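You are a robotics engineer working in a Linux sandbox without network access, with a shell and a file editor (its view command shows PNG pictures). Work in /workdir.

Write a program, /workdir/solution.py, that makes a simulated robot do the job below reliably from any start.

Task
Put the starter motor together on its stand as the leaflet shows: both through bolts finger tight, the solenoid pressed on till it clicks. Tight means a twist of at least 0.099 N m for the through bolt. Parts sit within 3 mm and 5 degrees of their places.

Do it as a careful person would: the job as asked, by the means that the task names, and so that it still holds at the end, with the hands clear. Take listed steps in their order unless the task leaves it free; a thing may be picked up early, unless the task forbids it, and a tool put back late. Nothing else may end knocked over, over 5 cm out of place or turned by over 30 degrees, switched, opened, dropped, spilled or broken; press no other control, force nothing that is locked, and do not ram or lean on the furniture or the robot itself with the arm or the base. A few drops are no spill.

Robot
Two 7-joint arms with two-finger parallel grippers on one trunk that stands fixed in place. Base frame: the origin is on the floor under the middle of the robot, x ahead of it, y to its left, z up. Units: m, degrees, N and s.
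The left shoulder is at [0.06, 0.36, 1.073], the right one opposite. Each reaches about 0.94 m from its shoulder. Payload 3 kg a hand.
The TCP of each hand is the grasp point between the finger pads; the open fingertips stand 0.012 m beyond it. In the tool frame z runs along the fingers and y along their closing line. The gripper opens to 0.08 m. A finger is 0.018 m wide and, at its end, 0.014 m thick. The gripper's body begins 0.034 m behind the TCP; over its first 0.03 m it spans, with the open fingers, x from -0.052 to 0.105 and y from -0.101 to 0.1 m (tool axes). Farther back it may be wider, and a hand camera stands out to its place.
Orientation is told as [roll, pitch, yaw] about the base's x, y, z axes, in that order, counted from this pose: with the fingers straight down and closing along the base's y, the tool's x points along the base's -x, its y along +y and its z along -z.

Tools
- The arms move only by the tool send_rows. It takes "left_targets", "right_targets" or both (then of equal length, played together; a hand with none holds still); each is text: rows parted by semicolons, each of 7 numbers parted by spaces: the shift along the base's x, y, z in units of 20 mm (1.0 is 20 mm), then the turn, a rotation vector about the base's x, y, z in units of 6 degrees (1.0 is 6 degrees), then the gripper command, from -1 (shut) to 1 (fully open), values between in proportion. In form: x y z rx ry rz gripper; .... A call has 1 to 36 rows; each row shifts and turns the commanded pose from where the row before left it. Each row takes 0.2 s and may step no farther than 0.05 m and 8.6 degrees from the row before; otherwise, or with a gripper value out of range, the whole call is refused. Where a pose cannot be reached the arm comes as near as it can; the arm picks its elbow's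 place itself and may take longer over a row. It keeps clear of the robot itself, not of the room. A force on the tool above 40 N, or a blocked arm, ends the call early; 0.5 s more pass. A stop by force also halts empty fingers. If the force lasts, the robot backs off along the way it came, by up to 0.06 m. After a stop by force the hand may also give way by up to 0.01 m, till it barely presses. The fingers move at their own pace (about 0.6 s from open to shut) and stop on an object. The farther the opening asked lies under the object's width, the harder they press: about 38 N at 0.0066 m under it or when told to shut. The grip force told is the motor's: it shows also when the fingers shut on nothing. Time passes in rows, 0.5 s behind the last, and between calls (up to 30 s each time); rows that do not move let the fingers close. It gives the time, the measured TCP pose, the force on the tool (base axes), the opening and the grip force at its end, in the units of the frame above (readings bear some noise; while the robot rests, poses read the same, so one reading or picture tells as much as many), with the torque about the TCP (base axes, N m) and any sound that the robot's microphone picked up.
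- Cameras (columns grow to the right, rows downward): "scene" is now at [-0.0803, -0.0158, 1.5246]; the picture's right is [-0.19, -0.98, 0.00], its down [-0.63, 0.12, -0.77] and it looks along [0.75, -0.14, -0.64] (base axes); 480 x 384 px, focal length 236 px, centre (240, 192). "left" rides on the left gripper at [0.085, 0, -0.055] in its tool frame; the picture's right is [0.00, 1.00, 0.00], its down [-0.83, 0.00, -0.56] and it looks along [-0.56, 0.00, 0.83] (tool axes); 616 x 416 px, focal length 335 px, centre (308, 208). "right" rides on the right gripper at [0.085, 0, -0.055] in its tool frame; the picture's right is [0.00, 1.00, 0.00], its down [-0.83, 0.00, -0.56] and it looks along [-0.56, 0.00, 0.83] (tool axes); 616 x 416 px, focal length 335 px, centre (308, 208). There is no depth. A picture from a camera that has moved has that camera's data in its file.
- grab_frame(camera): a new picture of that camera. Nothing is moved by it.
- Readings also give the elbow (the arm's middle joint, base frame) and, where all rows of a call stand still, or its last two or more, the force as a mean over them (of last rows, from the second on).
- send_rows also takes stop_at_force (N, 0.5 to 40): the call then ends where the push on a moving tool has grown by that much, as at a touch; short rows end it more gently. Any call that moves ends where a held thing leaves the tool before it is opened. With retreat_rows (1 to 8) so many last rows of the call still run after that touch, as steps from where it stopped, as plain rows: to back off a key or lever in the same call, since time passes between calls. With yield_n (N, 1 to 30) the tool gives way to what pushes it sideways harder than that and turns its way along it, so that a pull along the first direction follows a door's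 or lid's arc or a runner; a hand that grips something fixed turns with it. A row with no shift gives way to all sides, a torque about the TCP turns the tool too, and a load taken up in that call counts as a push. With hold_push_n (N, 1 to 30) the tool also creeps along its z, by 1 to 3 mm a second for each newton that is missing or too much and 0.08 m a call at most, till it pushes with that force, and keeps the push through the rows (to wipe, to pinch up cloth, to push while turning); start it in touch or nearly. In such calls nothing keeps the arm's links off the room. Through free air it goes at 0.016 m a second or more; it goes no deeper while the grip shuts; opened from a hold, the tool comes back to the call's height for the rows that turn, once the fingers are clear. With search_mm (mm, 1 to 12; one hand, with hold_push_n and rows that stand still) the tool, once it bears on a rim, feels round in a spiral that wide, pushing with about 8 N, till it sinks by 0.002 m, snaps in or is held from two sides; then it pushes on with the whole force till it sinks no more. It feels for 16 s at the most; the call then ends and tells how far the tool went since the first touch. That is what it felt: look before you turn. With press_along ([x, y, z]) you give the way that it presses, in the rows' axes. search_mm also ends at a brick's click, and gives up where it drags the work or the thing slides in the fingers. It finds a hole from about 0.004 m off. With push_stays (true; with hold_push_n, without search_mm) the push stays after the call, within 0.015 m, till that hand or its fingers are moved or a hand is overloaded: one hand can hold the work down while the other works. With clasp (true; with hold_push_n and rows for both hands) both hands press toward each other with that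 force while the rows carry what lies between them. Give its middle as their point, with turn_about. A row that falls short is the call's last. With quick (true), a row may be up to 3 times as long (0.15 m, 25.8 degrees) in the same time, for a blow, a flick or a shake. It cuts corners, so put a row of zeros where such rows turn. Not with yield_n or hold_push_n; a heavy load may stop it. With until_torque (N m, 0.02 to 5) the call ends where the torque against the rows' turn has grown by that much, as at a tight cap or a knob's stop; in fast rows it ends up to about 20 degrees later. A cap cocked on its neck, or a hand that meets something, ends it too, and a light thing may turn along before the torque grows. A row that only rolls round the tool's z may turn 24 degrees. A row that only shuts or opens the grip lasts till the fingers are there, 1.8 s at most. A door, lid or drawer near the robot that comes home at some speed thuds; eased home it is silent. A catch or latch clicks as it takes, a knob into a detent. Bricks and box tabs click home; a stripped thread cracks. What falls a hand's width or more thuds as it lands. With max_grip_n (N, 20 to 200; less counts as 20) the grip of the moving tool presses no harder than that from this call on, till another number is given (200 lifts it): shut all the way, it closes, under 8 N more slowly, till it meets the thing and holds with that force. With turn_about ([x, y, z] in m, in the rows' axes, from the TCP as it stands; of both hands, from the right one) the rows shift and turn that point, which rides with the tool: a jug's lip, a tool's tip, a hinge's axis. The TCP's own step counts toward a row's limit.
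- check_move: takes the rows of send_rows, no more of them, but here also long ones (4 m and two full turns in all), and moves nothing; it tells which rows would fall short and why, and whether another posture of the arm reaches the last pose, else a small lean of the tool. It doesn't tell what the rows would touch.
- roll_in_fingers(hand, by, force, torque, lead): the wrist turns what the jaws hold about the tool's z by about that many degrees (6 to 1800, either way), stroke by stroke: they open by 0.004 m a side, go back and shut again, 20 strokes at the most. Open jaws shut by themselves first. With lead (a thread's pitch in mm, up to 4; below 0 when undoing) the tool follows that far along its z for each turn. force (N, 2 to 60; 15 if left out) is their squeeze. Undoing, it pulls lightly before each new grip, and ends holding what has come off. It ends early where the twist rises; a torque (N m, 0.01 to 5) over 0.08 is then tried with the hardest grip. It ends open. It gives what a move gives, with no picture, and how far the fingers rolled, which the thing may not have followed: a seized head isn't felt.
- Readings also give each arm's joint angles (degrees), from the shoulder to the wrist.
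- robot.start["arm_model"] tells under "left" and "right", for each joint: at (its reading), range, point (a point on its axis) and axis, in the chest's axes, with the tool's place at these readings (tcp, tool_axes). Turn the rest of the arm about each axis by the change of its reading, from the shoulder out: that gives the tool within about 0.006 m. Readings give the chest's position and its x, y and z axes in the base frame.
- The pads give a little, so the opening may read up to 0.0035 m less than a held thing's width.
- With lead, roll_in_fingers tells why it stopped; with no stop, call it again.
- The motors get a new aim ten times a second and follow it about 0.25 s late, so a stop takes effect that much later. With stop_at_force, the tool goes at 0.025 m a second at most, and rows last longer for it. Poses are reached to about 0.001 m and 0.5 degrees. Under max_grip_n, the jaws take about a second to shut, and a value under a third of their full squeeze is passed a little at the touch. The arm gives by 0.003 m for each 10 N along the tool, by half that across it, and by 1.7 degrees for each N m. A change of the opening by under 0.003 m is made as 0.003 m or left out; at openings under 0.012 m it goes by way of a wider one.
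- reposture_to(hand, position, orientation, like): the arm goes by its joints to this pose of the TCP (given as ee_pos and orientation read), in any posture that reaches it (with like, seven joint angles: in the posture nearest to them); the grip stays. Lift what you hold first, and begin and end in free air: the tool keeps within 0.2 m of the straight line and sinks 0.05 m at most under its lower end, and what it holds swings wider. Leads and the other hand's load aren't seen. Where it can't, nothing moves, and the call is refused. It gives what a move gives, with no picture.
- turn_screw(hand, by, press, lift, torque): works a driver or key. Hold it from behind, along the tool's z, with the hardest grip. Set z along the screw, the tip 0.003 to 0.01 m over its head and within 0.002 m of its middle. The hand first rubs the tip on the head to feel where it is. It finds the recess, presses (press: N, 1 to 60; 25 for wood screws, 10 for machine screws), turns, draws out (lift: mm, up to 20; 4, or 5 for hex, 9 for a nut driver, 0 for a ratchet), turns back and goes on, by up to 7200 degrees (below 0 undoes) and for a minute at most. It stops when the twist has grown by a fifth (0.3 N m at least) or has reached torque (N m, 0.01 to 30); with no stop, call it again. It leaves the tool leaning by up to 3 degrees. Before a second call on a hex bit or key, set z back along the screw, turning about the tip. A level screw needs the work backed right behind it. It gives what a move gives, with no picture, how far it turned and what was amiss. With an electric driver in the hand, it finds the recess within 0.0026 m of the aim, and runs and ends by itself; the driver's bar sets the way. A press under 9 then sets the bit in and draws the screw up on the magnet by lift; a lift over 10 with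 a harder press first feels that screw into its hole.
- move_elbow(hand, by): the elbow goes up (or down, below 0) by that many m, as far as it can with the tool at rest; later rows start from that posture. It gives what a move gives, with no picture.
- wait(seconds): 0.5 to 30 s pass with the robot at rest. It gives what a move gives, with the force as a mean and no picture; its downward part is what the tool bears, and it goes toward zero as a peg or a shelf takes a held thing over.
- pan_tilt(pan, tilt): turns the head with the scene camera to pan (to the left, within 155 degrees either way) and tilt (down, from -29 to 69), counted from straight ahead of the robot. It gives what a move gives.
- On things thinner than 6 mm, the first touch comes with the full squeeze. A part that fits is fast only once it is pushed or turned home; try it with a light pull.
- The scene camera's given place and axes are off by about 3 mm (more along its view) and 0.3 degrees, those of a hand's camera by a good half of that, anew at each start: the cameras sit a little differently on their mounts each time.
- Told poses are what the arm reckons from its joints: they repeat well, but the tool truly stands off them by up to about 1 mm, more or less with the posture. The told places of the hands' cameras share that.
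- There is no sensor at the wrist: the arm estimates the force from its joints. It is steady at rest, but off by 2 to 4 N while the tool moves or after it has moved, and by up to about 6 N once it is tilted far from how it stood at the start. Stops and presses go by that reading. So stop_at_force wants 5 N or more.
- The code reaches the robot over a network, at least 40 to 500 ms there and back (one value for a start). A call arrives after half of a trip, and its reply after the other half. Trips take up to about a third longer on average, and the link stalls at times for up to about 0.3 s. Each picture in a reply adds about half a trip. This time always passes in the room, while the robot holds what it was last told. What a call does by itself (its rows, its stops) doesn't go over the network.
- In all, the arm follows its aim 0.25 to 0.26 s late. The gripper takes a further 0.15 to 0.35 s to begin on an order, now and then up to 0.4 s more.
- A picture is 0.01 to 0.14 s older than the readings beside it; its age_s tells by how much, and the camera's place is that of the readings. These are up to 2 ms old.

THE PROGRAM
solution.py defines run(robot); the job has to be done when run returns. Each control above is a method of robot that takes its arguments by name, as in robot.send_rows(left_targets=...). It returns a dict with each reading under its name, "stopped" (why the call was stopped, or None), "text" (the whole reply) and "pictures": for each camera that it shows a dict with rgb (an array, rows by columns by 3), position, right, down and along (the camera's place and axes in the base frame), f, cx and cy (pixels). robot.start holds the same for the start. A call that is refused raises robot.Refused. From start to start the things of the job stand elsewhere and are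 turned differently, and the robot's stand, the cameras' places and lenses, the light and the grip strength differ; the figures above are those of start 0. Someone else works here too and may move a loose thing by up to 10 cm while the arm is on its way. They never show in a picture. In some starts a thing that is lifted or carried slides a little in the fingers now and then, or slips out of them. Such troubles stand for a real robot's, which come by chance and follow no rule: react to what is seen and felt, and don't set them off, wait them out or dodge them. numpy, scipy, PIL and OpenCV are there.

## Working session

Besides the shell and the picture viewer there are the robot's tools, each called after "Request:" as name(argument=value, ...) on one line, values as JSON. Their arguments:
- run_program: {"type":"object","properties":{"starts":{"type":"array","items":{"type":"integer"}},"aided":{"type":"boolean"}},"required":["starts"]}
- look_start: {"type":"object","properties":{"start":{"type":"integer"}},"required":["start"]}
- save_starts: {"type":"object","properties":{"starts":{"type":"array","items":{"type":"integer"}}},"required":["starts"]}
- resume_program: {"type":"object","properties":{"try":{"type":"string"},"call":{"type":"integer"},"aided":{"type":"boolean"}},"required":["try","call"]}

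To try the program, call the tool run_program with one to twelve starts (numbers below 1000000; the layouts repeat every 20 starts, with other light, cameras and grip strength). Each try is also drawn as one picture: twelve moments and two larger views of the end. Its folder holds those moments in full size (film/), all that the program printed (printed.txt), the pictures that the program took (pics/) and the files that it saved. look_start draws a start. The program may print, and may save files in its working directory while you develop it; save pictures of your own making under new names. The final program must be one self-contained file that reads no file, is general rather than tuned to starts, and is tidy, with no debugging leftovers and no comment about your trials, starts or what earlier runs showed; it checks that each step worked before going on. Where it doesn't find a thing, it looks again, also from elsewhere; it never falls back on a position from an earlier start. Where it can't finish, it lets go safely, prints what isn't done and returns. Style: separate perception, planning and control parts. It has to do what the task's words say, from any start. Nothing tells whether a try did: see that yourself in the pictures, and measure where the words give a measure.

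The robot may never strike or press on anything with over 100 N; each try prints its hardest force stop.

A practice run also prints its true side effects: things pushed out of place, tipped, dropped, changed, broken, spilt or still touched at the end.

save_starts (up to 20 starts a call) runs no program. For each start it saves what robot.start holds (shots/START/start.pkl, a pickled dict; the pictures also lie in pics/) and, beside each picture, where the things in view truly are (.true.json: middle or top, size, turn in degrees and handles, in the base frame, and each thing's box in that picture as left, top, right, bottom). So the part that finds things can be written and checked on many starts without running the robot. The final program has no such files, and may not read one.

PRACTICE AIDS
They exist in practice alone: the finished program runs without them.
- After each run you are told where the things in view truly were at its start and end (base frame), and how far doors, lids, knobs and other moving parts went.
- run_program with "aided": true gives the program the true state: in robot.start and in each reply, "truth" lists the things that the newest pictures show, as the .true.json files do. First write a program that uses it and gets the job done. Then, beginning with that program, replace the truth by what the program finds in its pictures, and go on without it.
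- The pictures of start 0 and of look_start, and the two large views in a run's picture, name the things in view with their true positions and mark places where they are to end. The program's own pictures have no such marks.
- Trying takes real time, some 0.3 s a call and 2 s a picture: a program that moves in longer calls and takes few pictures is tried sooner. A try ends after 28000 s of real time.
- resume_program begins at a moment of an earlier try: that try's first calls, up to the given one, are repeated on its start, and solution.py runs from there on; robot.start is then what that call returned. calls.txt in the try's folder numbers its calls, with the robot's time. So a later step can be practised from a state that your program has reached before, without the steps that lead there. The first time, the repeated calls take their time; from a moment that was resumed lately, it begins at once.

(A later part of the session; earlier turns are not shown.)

```bash
cd /workdir; sed -n 1,300p src/c_perception.py
```

```text
# =============================================================================
# Perception
# =============================================================================

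CAMERA = Pose([0.085, 0.0, -0.055],
              np.array([[0.0, 1.0, 0.0], [-0.8269, 0.0, -0.56236], [-0.56236, 0.0, 0.8269]]).T)

# Straight edges of one finger pad in the tool frame (y counted from the jaw's
# face), each with the sign of the brightness step across it.
PAD_EDGES = MM * np.array([[[9.0, -0.32, 9.09], [9.0, 8.70, 9.29]],
                           [[9.0, 9.12, 7.14], [9.0, 9.18, -4.37]],
                           [[-9.0, 1.51, -5.33], [-9.0, 7.62, -5.50]],
                           [[4.89, 8.87, -5.0], [-7.15, 8.88, -5.0]]])
PAD_EDGE_SIGNS = np.array([-1.0, -1.0, 1.0, -1.0])

# Boxes (low and high corner) that cover one finger, in the same frame.
FINGER_BOXES = MM * np.array([[[-10.0, -0.5, -6.5], [10.0, 15.5, 13.0]],
                              [[-11.0, 7.0, -15.0], [11.0, 23.0, -4.0]],
                              [[-12.0, 12.0, -36.0], [12.0, 29.0, -13.0]]])


def sample(image, pixels, method=cv2.INTER_LINEAR):
    """Values of an image at an array of (column, row) positions."""
    count = pixels.size // 2
    table = np.zeros((count // 256 + 1, 256, 2), np.float32)
    table.reshape(-1, 2)[:count] = pixels.reshape(-1, 2)
    values = cv2.remap(image, table, None, method, borderMode=cv2.BORDER_REPLICATE)
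    return values.reshape((-1,) + image.shape[2:])[:count].reshape(pixels.shape[:-1] + image.shape[2:])


def batches(items, size):
    """The items in lots that fit into memory when each one takes `size` samples."""
    return np.array_split(items, len(items) * size // 100000 + 1)


def peak(profiles, offsets, weights=1.0):
    """Sub-sample position and height of the highest point of each profile."""
    index = (profiles * weights)[..., 1:-1].argmax(-1)[..., None] + 1
    before, top, after = (np.take_along_axis(profiles, index + i, -1)[..., 0] for i in (-1, 0, 1))
    shift = 0.5 * (before - after) / np.minimum(before - 2 * top + after, -1e-6)
    return offsets[index[..., 0]] + np.clip(shift, -1, 1) * (offsets[1] - offsets[0]), top


class View:
    """A picture with the pose of its camera and, for a hand camera, of the hand."""

    def __init__(self, picture, camera, tool=None, opening=None):
        self.rgb = np.asarray(picture["rgb"], np.float32)
        self.focal = picture["f"]
        self.centre = np.array([picture["cx"], picture["cy"]]) - 0.5
        self.size = np.array(self.rgb.shape[1::-1])
        self.camera, self.tool, self.opening = camera, tool, opening
        self.tone = cv2.GaussianBlur(np.sqrt(self.rgb + 20.0), (0, 0), 0.6)
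        self.slope = [cv2.Sobel(self.tone, cv2.CV_32F, dx, 1 - dx, ksize=3) / 8 for dx in (1, 0)]

    @cached_property
    def tint(self):
        """Warmth, hue and brightness of each pixel against the table, which is the bluest large thing in view."""
        levels = np.log(cv2.GaussianBlur(self.rgb, (0, 0), 0.8) + 10.0)
        some = levels[::4, ::4].reshape(-1, 3)
        blueness = some[:, 2] - some[:, 0]
        red, green, blue = np.moveaxis(levels - np.median(some[blueness > np.percentile(blueness, 75)], 0), -1, 0)
        return np.stack([red - blue, (red + blue) / 2 - green, green], -1)

    def likeness(self, colours):
        """How well each pixel matches one of the colours, from 0 to 1."""
        misses = [(((self.tint - np.float32(mean)) / np.float32(spread)) ** 2).sum(-1) for mean, spread in colours]
        return 1 / (1 + (np.min(misses, 0) / 1.8) ** 2)

    def cover(self, placed):
        """A mask of the pixels that the fingers and the placed shapes take up."""
        mask = np.zeros(self.rgb.shape[:2], np.float32)
        solids = [pose.apply(face) for shape, pose in placed for face in shape.circles()]
        if self.tool is not None:
            solids += [self.tool.apply((np.array(list(product(*box.T))) + [0, self.opening / 2, 0]) * [1, side, 1])
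                       for box in FINGER_BOXES for side in (1, -1)]
        for solid in solids:
            if self.camera.local(solid)[:, 2].min() > 0.01:
                cv2.fillConvexPoly(mask, cv2.convexHull(np.rint(self.project(solid)).astype(np.int32)), 1.0)
        mask = cv2.dilate(mask, np.ones((3, 3)))
        mask[[0, -1]] = mask[:, [0, -1]] = 1.0
        return mask

    def project(self, points):
        local = self.camera.local(points)
        return local[..., :2] / np.maximum(local[..., 2:], 1e-3) * self.focal + self.centre

    def rays(self, pixels):
        plane = (np.asarray(pixels, float) - self.centre) / self.focal
        return unit(np.concatenate([plane, np.ones_like(plane[..., :1])], -1) @ self.camera.R.T)

    def at_height(self, pixels, z):
        rays = self.rays(pixels)
        return self.camera.p + rays * (z - self.camera.p[2]) / np.minimum(rays[..., 2:], -1e-3)

    def normals(self, points, tangents):
        """Picture positions of edge points and the unit normals of the edges there."""
        pixels = self.project(points)
        along = unit(self.project(points + 1e-4 * tangents) - pixels)
        return pixels, np.stack([-along[..., 1], along[..., 0]], -1)

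    def shows(self, points, margin=3.0):
        """Which points lie inside the picture and are not behind a finger."""
        pixels = self.project(points)
        seen = ((pixels > margin) & (pixels < self.size - 1 - margin)).all(-1)
        if self.tool is None:
            return seen
        for side in (1.0, -1.0):
            mirror, jaw = np.array([1.0, side, 1.0]), np.array([0.0, self.opening / 2, 0.0])
            eye = self.tool.local(self.camera.p) * mirror - jaw
            sight = self.tool.local(points) * mirror - jaw - eye
            sight = np.where(np.abs(sight) < 1e-9, 1e-9, sight)
            for low, high in FINGER_BOXES:
                a, b = (low - eye) / sight, (high - eye) / sight
                enter, leave = np.minimum(a, b).max(-1), np.maximum(a, b).min(-1)
                seen &= (enter > leave) | (enter > 1.0)
        return seen


def calibrate_mount(picture, opening):
    """Where a hand camera really sits on its hand, from the open pads in its picture.

    Returns the shift (m, tool frame), the roll (degrees) and the remaining misfit (px).
    """
    grey = cv2.GaussianBlur(np.asarray(picture["rgb"], np.float32).mean(-1), (0, 0), 0.6)
    share = np.linspace(0, 1, 14)[:, None]
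    points = PAD_EDGES[:, None, 0] * (1 - share) + PAD_EDGES[:, None, 1] * share + [0, opening / 2, 0]
    tangents = np.broadcast_to((PAD_EDGES[:, 1] - PAD_EDGES[:, 0])[:, None], points.shape)
    points, tangents = (np.stack([a, a * [1, -1, 1]]) for a in (points, unit(tangents)))
    signs = np.outer([1.0, -1.0], PAD_EDGE_SIGNS)[..., None]
    view = View(picture, CAMERA)

    def outline(mount):
        view.camera = mounted_camera(mount[:3] * MM, mount[3])
        return view.normals(points, tangents)

    mount = np.zeros(4)
    for span in (14.0, 6.0, 2.5, 2.0):
        pixels, normals = outline(mount)
        offsets = np.arange(-span - 0.5, span + 0.51, 0.25)
        across = sample(grey, pixels[..., None, :] + normals[..., None, :] * offsets[:, None],
                        cv2.INTER_CUBIC).mean(2)
        gaps, contrast = peak((across[..., 4:] - across[..., :-4]) * signs, offsets[2:-2])
        jacobian = np.stack([((outline(mount + 0.01 * step)[0] - pixels) * normals).sum(-1).mean(2).ravel() / 0.01
                             for step in np.eye(4)], -1)
        trust = np.clip(contrast.ravel() / 15, 0.02, 1.0) ** 2
        weights = trust
        for _ in range(5):
            change = np.linalg.solve(jacobian.T @ (jacobian * weights[:, None]) + np.diag([0.01, 0.01, 0.01, 0.1]),
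                                     jacobian.T @ (weights * gaps.ravel()))
            misfit = gaps.ravel() - jacobian @ change
            weights = trust / (1 + (4 * misfit / span) ** 2)
        mount += change
    return mount[:3] * MM, mount[3], float(np.sqrt(np.mean(misfit ** 2)))


def mounted_camera(shift, roll):
    return Pose(CAMERA.p + shift, CAMERA.R @ about_z(roll))


@dataclass
class Fit:
    """A measured pose, with the share of the shape's edges that were found where it puts them."""
    pose: Pose
    support: float
    points: int


def in_sight(points, view, placed):
    """Which points the view shows, with none of the placed shapes in front of them."""
    seen = view.shows(points)
    for shape, pose in placed:
        seen[seen] = ~shape.hides(pose.local(points[seen]), pose.local(view.camera.p))
    return seen


def visible_edges(shape, pose, view, others=(), spacing=2.5):
    """Edge points and tangents (base frame) of a placed shape that the view can see."""
    eye = pose.local(view.camera.p)
    points, tangents = shape.edges(eye, spacing * np.linalg.norm(eye - shape.middle) / view.focal)
    points, tangents = pose.apply(points), tangents @ pose.R.T
    keep = in_sight(points, view, [(shape, pose), *others])
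    return points[keep], tangents[keep]


def edge_strength(view, pixels, normals):
    """How clearly an edge with the given normal runs through each pixel, from 0 to 1."""
    dx, dy = (sample(slope, pixels) for slope in view.slope)
    nx, ny = normals[..., :1], normals[..., 1:]
    across = ((dx * nx + dy * ny) ** 2).sum(-1)
    along = ((dy * nx - dx * ny) ** 2).sum(-1)
    return np.sqrt(across / (across + 12 * along + 0.15))


def slide_shape(shape, pose, views, shifts, others=()):
    """Mean edge strength of the shape after each of the given shifts."""
    total, count = np.zeros(len(shifts)), 0
    for view in views:
        points, tangents = visible_edges(shape, pose, view, others, spacing=4.0)
        if len(points):
            normals = view.normals(points, tangents)[1]
            total += np.concatenate([edge_strength(view, view.project(points + some[:, None]), normals).sum(1)
                                     for some in batches(shifts, len(points))])
            count += len(points)
    return total / max(count, 1)


def grid(*axes):
    """All sums of multiples of the axes; each is given as (direction, reach, step)."""
    shifts = np.zeros((1, 3))
    for direction, reach, step in axes:
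        count = int(np.ceil(reach / step))
        line = np.arange(-count, count + 1)[:, None] * step * np.asarray(direction)
        shifts = (shifts[:, None] + line).reshape(-1, 3)
    return shifts


def refine(shape, pose, views, slack, others=(), axes=np.eye(3), prior=None, pivot=None,
           spans=(3.0, 2.0, 1.5, 1.5)):
    """Fits a shape's edges to the pictures.

    `slack` tells how far the pose may plausibly lie from `prior`: three shifts
    (mm) and three turns (degrees, about `pivot`), along the columns of `axes`.
    """
    prior = prior or pose
    pivot = shape.middle if pivot is None else pivot
    stiffness = np.diag(1 / np.maximum(slack, 1e-3) ** 2)
    for span in spans:
        centre = pose.apply(pivot)
        rows, gaps, strengths = [], [], []
        for view in views:
            points, tangents = visible_edges(shape, pose, view, others)
            if not len(points):
                continue
            pixels, normals = view.normals(points, tangents)
            offsets = np.arange(-span - 1.0, span + 1.01, 0.5)
            line = pixels[:, None] + normals[:, None] * offsets[:, None]
            tone = sum(sample(view.tone, line + side * normals[:, None, ::-1] * [-1, 1], cv2.INTER_CUBIC)
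                       for side in (-1.0, 0.0, 1.0)) / 3
            step = np.linalg.norm(tone[:, 2:] - tone[:, :-2], axis=-1)
            crest = np.pad((step[:, 1:-1] >= step[:, :-2]) & (step[:, 1:-1] >= step[:, 2:]), ((0, 0), (1, 1)))
            gap, height = peak(step, offsets[1:-1], crest * np.exp(-(offsets[1:-1] / span) ** 2))
            motions = [MM * axis + 0 * points for axis in axes.T]
            motions += [np.radians(1.0) * np.cross(axis, points - centre) for axis in axes.T]
            rows.append(np.stack([((view.project(points + 0.01 * motion) - pixels) * normals).sum(-1) / 0.01
                                  for motion in motions], -1))
            gaps.append(gap)
            strengths.append(crest.any(1) * height ** 2 / (height ** 2 + 0.15))
        if not rows:
            return Fit(pose, 0.0, 0)
        jacobian, gap, strength = (np.concatenate(a) for a in (rows, gaps, strengths))
        strayed = np.concatenate([(centre - prior.apply(pivot)) / MM @ axes,
                                  rotation_vector(pose.R @ prior.R.T) @ axes])
        misfit = gap
        for scale in np.linspace(span / 2, span / 3.5, 4):
            weights = strength / (1 + (misfit / scale) ** 2) ** 2
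            information = jacobian.T @ (jacobian * weights[:, None]) + stiffness
            change = np.linalg.solve(information, jacobian.T @ (weights * gap) - stiffness @ strayed)
            misfit = gap - jacobian @ change
        pose = pose.turned(rotation(axes @ change[3:]), centre).shifted(MM * axes @ change[:3])
    support = float(np.mean(strength * (np.abs(misfit) < 0.8)))
    return Fit(pose, support, len(gap))


def polish(shape, pose, views, slack, turns, others=()):
    """The best of the fits that start from the pose and from it turned a little either way about its own axes."""
    starts = [pose.turned(rotation(side * pose.R @ turn), pose.apply(shape.middle)) for turn in turns for side in (1, -1)]
    return max((refine(shape, start, views, slack, others) for start in [pose] + starts), key=lambda fit: fit.support)


def best_yaw(shape, pose, views, others=()):
    """The pose turned about its own axis to where its edges match best."""
    for reach, step in ((shape.period / 2, 5.0), (4.0, 2.0)):
        turned = [Pose(pose.p, pose.R @ about_z(angle)) for angle in np.arange(-reach, reach + 0.1, step)]
        pose = max(turned, key=lambda option: slide_shape(shape, option, views, np.zeros((1, 3)), others)[0])
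    return pose


def sight_thread(pose, view):
    """Tips a bolt toward or away from the camera till its bright thread begins where the picture shows it."""
    head = pose.apply(UP * BOLT_HEAD)
    side = unit(np.cross(pose.R[:, 2], head - view.camera.p))
    angles = np.arange(-14.0, 14.0, 0.1)
    heights = BOLT_THREAD + MM * np.array([-2.2, -1.2, 1.2, 2.2, 6.0, 12.0, 20.0, 30.0])
    facing = pose.apply(UP * heights[:, None]) + 2.5 * MM * np.cross(pose.R[:, 2], side) - head
    points = head + np.stack([facing @ rotation(side * angle).T for angle in angles])
    tones = sum(sample(view.tone, view.project(points + side * offset * MM)) for offset in (-1, 0, 1))[..., :2].mean(-1) / 3
    step = tones[:, :2].mean(1) - tones[:, 2:4].mean(1) - np.abs(np.diff(tones[:, 2:])).sum(1)
    best = np.argmax(step - 0.003 * angles ** 2)
    if step[best] < 0.5:
        return None
    return pose.turned(rotation(side * angles[best]), head)


def measure_bolt(pose, view, others=()):
    """Fits a bolt whose head lies about where `pose` puts it."""
    head = UP * BOLT_HEAD
    sight = unit((pose.apply(head) - view.camera.p) * [1, 1, 0])
```

```bash
cd /workdir; sed -n 301,600p src/c_perception.py
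```

```text
    axes = np.stack([sight, np.cross(UP, sight), UP], -1)
    swings = [pose.turned(rotation(sight * angle), pose.apply(head)) for angle in np.arange(-6, 6.1, 0.25)]
    pose = max(swings, key=lambda option: slide_shape(BOLT, option, [view], np.zeros((1, 3)), others)[0])
    fit = refine(BOLT, pose, [view], (1.0, 1.0, 0.6, 2.0, 0.01, 3.0), others, axes, pivot=head)
    pose = sight_thread(fit.pose, view)
    if pose is None:
        return fit
    return refine(BOLT, pose, [view], (0.3, 0.3, 0.3, 0.3, 0.1, 1.0), others, axes, pivot=head, spans=(1.5, 1.5))


def centre_brushes(pose, views, others):
    """Turns a brush holder till its brass brush boxes lie where the views show their colour."""
    across = np.linspace(-9 * MM, 9 * MM, 37)
    patch = np.array([[[radius, side, BRUSH_HOLDER.height] for side in across] for radius in MM * np.arange(16.0, 20.6, 1.5)])
    for _ in range(2):
        offsets = []
        for view, turn in product(views, (0.0, 90.0)):
            pair = [pose.apply(patch @ about_z(turn + half)) for half in (0.0, 180.0)]
            if all(in_sight(points.reshape(-1, 3), view, others).all() for points in pair):
                for points in pair:
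                    hue = sample(view.tint, view.project(points))[..., 1].mean(0)
                    ground, brass = np.median(hue[np.abs(across) > 7 * MM]), np.median(hue[np.abs(across) < 3 * MM])
                    share = np.clip((ground - hue) / max(ground - brass, 0.03) * 1.6 - 0.3, 0.0, 1.0)
                    offsets.append(share @ across / max(share.sum(), 1.0))
        pose = pose @ upright((0, 0, 0), np.degrees(np.mean(offsets or [0.0]) / patch[..., 0].mean()))
    return pose


def measure_resting(shape, pose, views, reach, others=(), slack=(3.0, 3.0, 0.5, 0.0, 0.0, 5.0), any_yaw=False):
    """Fits a part that rests within `reach` of `pose`, the same way up."""
    step = 1.3 * min(np.linalg.norm(pose.apply(shape.middle) - view.camera.p) / view.focal for view in views)
    shifts = grid(([1, 0, 0], reach, step), ([0, 1, 0], reach, step))
    pose = pose.shifted(shifts[slide_shape(shape, pose, views, shifts, others).argmax()])
    if shape is BOLT and pose.tilt < STANDING_TILT:
        return measure_bolt(best_yaw(BOLT, pose, views, others), views[-1], others)
    if any_yaw and shape.period:
        pose = refine(shape, pose, views, slack, others, spans=(3.0, 2.0)).pose
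        fit = polish(shape, best_yaw(shape, pose, views, others), views, slack, [4 * UP], others)
        return replace(fit, pose=centre_brushes(fit.pose, views, others)) if shape is BRUSH_HOLDER else fit
    return refine(shape, pose, views, slack, others)


def measure_held(part, expected, view):
    """Fits a part between the fingers; `expected` is its pose in the tool frame, from which it may have slid."""
    shape, pose = part.shape, view.tool @ expected
    closing = view.tool.R[:, 1]
    axes = np.stack([unit(np.cross(closing, UP)), closing, UP], -1)
    pivot = pose.local(view.tool.p)

    def fitted(start, prior):
        if shape is BOLT:
            return measure_bolt(start, view)
        return refine(shape, start, [view], (0.6, 0.5, 0.6, 0.5, 1.0, 0.0), axes=axes, prior=prior,
                      pivot=pivot, spans=(4.0, 3.0, 2.0, 1.5, 1.5))

    shifts = grid((axes[:, 0], 2 * MM, 0.5 * MM), (UP, 2 * MM, 0.25 * MM))
    fit = fitted(pose.shifted(shifts[slide_shape(shape, pose, [view], shifts).argmax()]), pose)
    shifts = grid((axes[:, 0], 2.4 * MM, 0.6 * MM), (UP, 6 * MM, 0.4 * MM)) - 4 * MM * UP
    starts = []
    for angle in np.arange(-15.0, 15.1, 3.0):
        swung = pose.turned(rotation(closing * angle), view.tool.p)
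        strengths = slide_shape(shape, swung, [view], shifts)
        starts.append((strengths.max(), swung.shifted(shifts[strengths.argmax()])))
    slid = max((fitted(start, start) for _, start in sorted(starts, key=lambda entry: -entry[0])[:3]),
               key=lambda option: option.support)
    dev_note("   slid?", round(fit.support, 2), round(slid.support, 2), dev_mm(slid.pose.apply(pivot) - fit.pose.apply(pivot)), rotation_vector(slid.pose.R @ fit.pose.R.T).round(1))  #DEV
    shown = np.linalg.norm(view.project(slid.pose.apply(shape.skin)) - view.project(fit.pose.apply(shape.skin)), axis=1)
    dev_note("      px", round(shown.max(), 1), round(shown.mean(), 1))  #DEV
    return slid if slid.support > fit.support + 0.06 and shown.mean() > 2.5 else fit


def measure_seated(shape, seat, heights, views, others):
    """Fits a part that sits on the axis of `seat`, between the two heights over it."""
    shifts = grid(([1, 0, 0], MM, 0.5 * MM), ([0, 1, 0], MM, 0.5 * MM), (UP, np.ptp(heights) / 2, 0.4 * MM))
    shifts += UP * np.mean(heights)
    strengths = slide_shape(shape, seat, views, shifts, others) - 30 * np.hypot(shifts[:, 0], shifts[:, 1])
    return refine(shape, seat.shifted(shifts[strengths.argmax()]), views, (0.7, 0.7, 1.5, 0.7, 0.7, 3.0), others)


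def measure_head(seat, views, others):
    """Fits the head of a bolt that hangs in its ear; `seat` is the bolt's pose where its thread begins to bite."""
    options = [measure_seated(BOLT_HEAD_ONLY, upright(seat.p, yaw), (-8 * MM, 7 * MM), views, others) for yaw in (0, 15, 30, 45)]
    return max(options, key=lambda option: option.support)


def measure_shank(seat, views, others):
    """How far the lower end of a bolt stands from the axis of `seat`, going by views from two sides."""
    sides, offsets = [unit(np.cross(UP, seat.p - view.camera.p)) for view in views], []
    for view, side in zip(views, sides):
        shifts = grid((side, 12 * MM, 0.4 * MM))
        colours = [colour_share(BOLT_END_ONLY, seat.shifted(shift), [view], others, COLOURS[BOLT]) for shift in shifts]
        merits = slide_shape(BOLT_END_ONLY, seat, [view], shifts, others) * np.sqrt(colours) * (1 - 30 * np.abs(shifts @ side))
        offsets.append(shifts[merits.argmax()] @ side)
        dev_note("   shank", dev_mm(offsets[-1]), round(merits.max(), 2))  #DEV
    return float(np.linalg.norm(np.linalg.lstsq(np.array(sides), offsets, rcond=None)[0]))


def colour_share(shape, pose, views, others, colours):
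    """How well the views show the colours where the placed shape should be seen, from 0 to 1."""
    spots = pose.apply(shape.spots(300))
    values = np.concatenate([sample(view.likeness(colours), view.project(spots[in_sight(spots, view, others)])) for view in views])
    return float(values.sum() / (len(values) + 1))


class Colouring:
    """Where some views show certain colours; what the fingers and the placed shapes take up does not count."""

    def __init__(self, views, colours, placed=(), ground=(TABLE_BLUE,)):
        self.maps = []
        for view in views:
            free = 1.0 - view.cover(placed)
            own, other = view.likeness(colours), view.likeness(ground)
            self.maps.append((view, np.stack([own * free, other * free, free], -1)))

    def blobs(self, spots, places, reach=None):
        """For each place: how well the colours show on the spots, and the ground on a ring round them."""
        middle = spots.mean(0)
        reach = reach or np.linalg.norm(spots - middle, axis=1).max() + 5 * MM
        total, weight = np.full(len(places), 0.3 * np.log(0.1)), np.full(len(places), 0.3)
        for view, layers in self.maps:
            centres = view.project(places + middle)
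            for shown in batches(np.flatnonzero(((centres > 0) & (centres < view.size)).all(1)), len(spots) + 8):
                own, _, seen = sample(layers, view.project(places[shown, None] + spots)).mean(1).T
                sizes = view.focal * reach / np.linalg.norm(places[shown] + middle - view.camera.p, axis=1)
                ring = centres[shown, None] + sizes[:, None, None] * circle(1.0, 0.0, 8)[:, :2]
                _, ground, free = sample(layers, ring).mean(1).T
                total[shown] += seen ** 2 * np.log(own / (seen + 0.01) * (0.5 + 0.5 * (ground + 0.1) / (free + 0.2)) + 0.03)
                weight[shown] += seen ** 2
        return np.exp(total / weight)

    def contrast(self, shape, middles, turns):
        """For poses given by the shape's middle and axes: how well it stands out from the ground there."""
        spots = middles[:, None] + (shape.spots(24) - shape.middle) @ np.swapaxes(turns, 1, 2)
        axes, total, weight = turns[:, :, 2], np.zeros(len(turns)), 0.4
        for view, layers in self.maps:
            sight = unit(view.camera.p - middles)
            side = unit(np.cross(axes, sight))
            angles = np.degrees(np.arccos(np.clip((sight * axes).sum(1), -1.0, 1.0)))
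            frames = np.stack([np.cross(side, axes), side, axes], 1)
            outline = shape.outlines[np.rint(angles / 5).astype(int)].reshape(len(middles), -1, 3) @ frames
            values = sample(layers, view.project(np.concatenate([spots, middles[:, None] + outline], 1)))
            own, ground, seen = np.moveaxis(values, -1, 0)
            body, (inside, outside) = (own + seen) / 2 - 1.5 * ground, np.split(ground[:, 24:], 2, 1)
            total += body[:, :24].mean(1) + 2 * ((seen[:, 24:64] - inside) * outside).mean(1)
            weight += seen.mean(1)
        return total / weight / 3


def best_places(scores, places, count, apart):
    """The best few of the places, each some way from the better ones, with their scores."""
    scores, least = scores.copy(), 0.5 * scores.max()
    for _ in range(count):
        best = scores.argmax()
        if scores[best] <= least:
            return
        yield places[best], scores[best]
        scores[np.linalg.norm(places - places[best], axis=1) < apart] = 0.0


def clearest(views, shape, pose, others, count):
    """The views that show most of the placed shape."""
    amounts = [len(visible_edges(shape, pose, view, others, spacing=5.0)[0]) for view in views]
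    return [views[i] for i in np.argsort(amounts)[::-1][:count] if amounts[i] > 0.3 * max(amounts)]


def measure_housing(pose, views):
    """Fits the nose housing from a pose that may be off by a few millimetres and degrees."""
    options = [measure_resting(HOUSING, upright(pose.p, pose.yaw + turn), views, 5 * MM, (), (4.0, 4.0, 3.0, 0.0, 0.0, 5.0))
               for turn in (-4.0, -2.0, 0.0, 2.0, 4.0)]
    return max(options, key=lambda option: option.support)


def find_housing(space, views):
    """Looks for the nose housing on its red stand at all the places given; gives its fit, or None."""
    body = np.concatenate([circle(26 * MM, 0.0, 6), circle(12 * MM, -10 * MM, 3)])
    plate = np.concatenate([circle(50 * MM, -40 * MM, 8), circle(66 * MM, -76 * MM, 8)])
    scores = Colouring(views, [ALUMINIUM], ground=[STAND_RED]).blobs(body, space) * Colouring(views, [STAND_RED]).blobs(plate, space)
    fits = []
    for place, _ in best_places(scores, space, 3, 0.04):
        seeing = clearest(views, HOUSING_BORE, Pose(place), (), 3)
        shifts = grid(([1, 0, 0], 0.03, 0.002), ([0, 1, 0], 0.03, 0.002), (UP, 0.036, 0.003))
        for shift, _ in best_places(slide_shape(HOUSING_BORE, Pose(place), seeing, shifts), shifts, 3, 0.008):
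            pose = best_yaw(HOUSING, Pose(place + shift), seeing)
            pose = refine(HOUSING, pose, seeing[:1], (4.0, 4.0, 6.0, 0.0, 0.0, 5.0), spans=(4.0, 3.0)).pose
            fits.append(measure_housing(pose, seeing[:1]))
    return max((fit for fit in fits if fit.support > 0.5), key=lambda fit: fit.support, default=None)


def find_standing(part, area, views, placed):
    """Looks for an upright part all over an area of the table; gives its fit, or None."""
    shape = part.shape
    stance = Pose(UP * RACK_FLOOR * bool(part.rack))
    spots = shape.spots(400)
    spots = spots[spots[:, 2] >= (BOLT_HEAD - 5 * MM if shape is BOLT else part.rack)]
    colouring = Colouring(views, COLOURS[shape], placed, [TABLE_BLUE] + [BROWN, CREAM] * bool(part.rack))
    scores = colouring.blobs(stance.apply(spots[::max(1, len(spots) // 24)]), area)
    found = []
    for place, score in best_places(scores, area, 10, max(0.02, shape.radius)):
        pose = stance.shifted(place)
        near = [(other, at) for other, at in placed if flat_distance(at.p, place) < 0.16]
        near += [(rack_shape(part.rack), pose)] * bool(part.rack)
        fits = [measure_resting(shape, pose, [view], (16 if part.rack and shape is not BOLT else 7) * MM, near, any_yaw=True)
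                for view in clearest(views, shape, pose, near, 2)]
        if fits:
            support = sum(fit.support * fit.points for fit in fits) / (sum(fit.points for fit in fits) + 12)
            fit = max(fits, key=lambda option: option.support * option.points / (option.points + 12))
            found.append((support * score ** 0.5, fit))
            dev_cand(part, fit, score, found[-1][0])  #DEV
    merit, fit = max(found, key=lambda entry: entry[0], default=(0.0, None))
    return fit if merit > 0.28 and fit.support > 0.5 else None


def likely_poses(shape, place, colouring, table, count=30, trials=80):
    """Poses near a place in which the shape stands out best, found by swarms of random trials; best first."""
    random = np.random.default_rng(0)
    spots = shape.spots(100) - shape.middle
    size = np.linalg.norm(spots, axis=1).max()
    tilts = np.resize([0, 90, 90, 180, 90, 45, 90, 90, 135, 90], count)
    turns = np.array([about_z(137.5 * i) @ rotation([0.0, tilt, 0.0]) for i, tilt in enumerate(tilts)])
    middles = place + turns[:, :, 2] * np.resize([-0.4, 0.0, 0.4], count)[:, None] * shape.height
    for spread in np.geomspace(0.8, 0.02, 14):
        turn, shift = random.normal(size=(2, count * trials, 3)) * random.random((2, count * trials, 3)) ** 2 * spread
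        turn[::trials] = shift[::trials] = 0.0
        before = turns.repeat(trials, 0)
        turns = Rotation.from_rotvec(2 * turn).as_matrix() @ before
        pivots = random.uniform(-0.5, 0.5, (count * trials, 1)) * shape.height
        middles = middles.repeat(trials, 0) + size * shift + pivots * (before - turns)[:, :, 2]
        resting = table + 1.5 * MM - (turns[:, 2] @ spots.T).min(1)
        middles[:, 2] = np.maximum(middles[:, 2], resting)
        scores = (colouring.contrast(shape, middles, turns) - np.minimum(5 * (middles[:, 2] - resting), 0.04)
                  - 20 * np.maximum(np.linalg.norm(middles - place, axis=1) - size, 0.0))
        best = np.arange(count) * trials + scores.reshape(count, trials).argmax(1)
        middles, turns, scores = middles[best], turns[best], scores[best]
    kept = []
    for i in np.argsort(-scores):
        if all(abs(turns[i, :, 2] @ turns[j, :, 2]) < 0.98 or np.linalg.norm(middles[i] - middles[j]) > 0.2 * size for j in kept):
            kept.append(i)
    return [Pose(middles[i], turns[i]) @ Pose(-shape.middle) for i in kept]


LOOSE_SLACK = (3.0, 3.0, 3.0, 8.0, 8.0, 8.0)


def flipped(shape, pose):
    """The pose with the shape's ends exchanged."""
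    return pose @ Pose(2 * shape.middle, rotation([180.0, 0.0, 0.0]))


def measure_loose(shape, pose, views, others=(), reach=5 * MM):
    """Fits a part that may lie any way up, from a rough pose."""
    step = 1.5 * min(np.linalg.norm(pose.apply(shape.middle) - view.camera.p) / view.focal for view in views)
    shifts = grid((pose.R[:, 0], reach / 2, step), (pose.R[:, 1], reach / 2, step), (pose.R[:, 2], reach, step))
    pose = pose.shifted(shifts[slide_shape(shape, pose, views, shifts, others).argmax()])
    pose = refine(shape, pose, views, LOOSE_SLACK, others, spans=(6.0, 4.0, 3.0, 2.0)).pose
    if shape.period:
        pose = best_yaw(shape, pose, views, others)
    return refine(shape, pose, views, LOOSE_SLACK, others)


def find_fallen(shape, space, views, placed, table, count):
    """Looks for a part in any attitude at so many of the places; gives its fits with their merits, best first."""
    def colouring(some):
        return Colouring(some, COLOURS[shape], placed, [TABLE_BLUE, STAND_RED])

    core = min(shape.radius, shape.height / 2, 0.02) / 2 * np.concatenate([np.eye(3), -np.eye(3)])
    scores = colouring(views).blobs(core, space, max(shape.radius, min(shape.height / 2, 0.04)) + 0.008)
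    found = []
    for place, _ in best_places(scores, space, count, 0.03):
        near = [(other, at) for other, at in placed if flat_distance(at.p, place) < 0.16]
        colours = colouring([view for view in views if view.shows(place[None])[0]])
        poses = likely_poses(shape, place, colours, table)[:5]
        seeing = clearest(views, shape, poses[0], near, 3)
        if not seeing:
            continue
        fits = [measure_loose(shape, pose, seeing, near) for pose in poses + [flipped(shape, pose) for pose in poses]]
        most = max(fit.points for fit in fits) + 1
        for fit in fits:
            contrast = colours.contrast(shape, fit.pose.apply(shape.middle)[None], fit.pose.R[None])[0]
            found.append((((fit.support - 0.3) * np.sqrt(fit.points / most) + 0.5) * max(contrast, 0.0), fit))
    return sorted(found, key=lambda entry: -entry[0])


def find_near_seat(part, seat, views, others):
    """Looks for a part that has fallen onto its seat and may be caught on the way in; gives its fit, or None."""
    shape, starts = part.shape, []
    shifts = grid(([1, 0, 0], 0.012, 0.002), ([0, 1, 0], 0.012, 0.002), (UP, 0.008, 0.002))
    for height, tip in product(np.arange(0.006, part.entry + 0.014, 0.016), [0 * UP, *circle(10.0, 0.0, 6), *circle(22.0, 0.0, 8)]):
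        pose = seat.turned(rotation(tip), seat.apply(shape.middle)).raised(height)
        strengths = slide_shape(shape, pose, views, shifts, others)
        starts.append((strengths.max(), pose.shifted(shifts[strengths.argmax()])))
    fits = [measure_loose(shape, pose, views, others, 2 * MM) for _, pose in sorted(starts, key=lambda entry: -entry[0])[:8]]
    merits = [fit.support * np.sqrt(colour_share(shape, fit.pose, views, others, COLOURS[shape])) for fit in fits]
    dev_note("   near seat", [(dev_mm(f.pose.p - seat.p), round(f.pose.tilt), round(f.support, 2), round(m, 2)) for f, m in zip(fits, merits)])  #DEV
    return fits[np.argmax(merits)] if max(merits) > 0.27 else None
```

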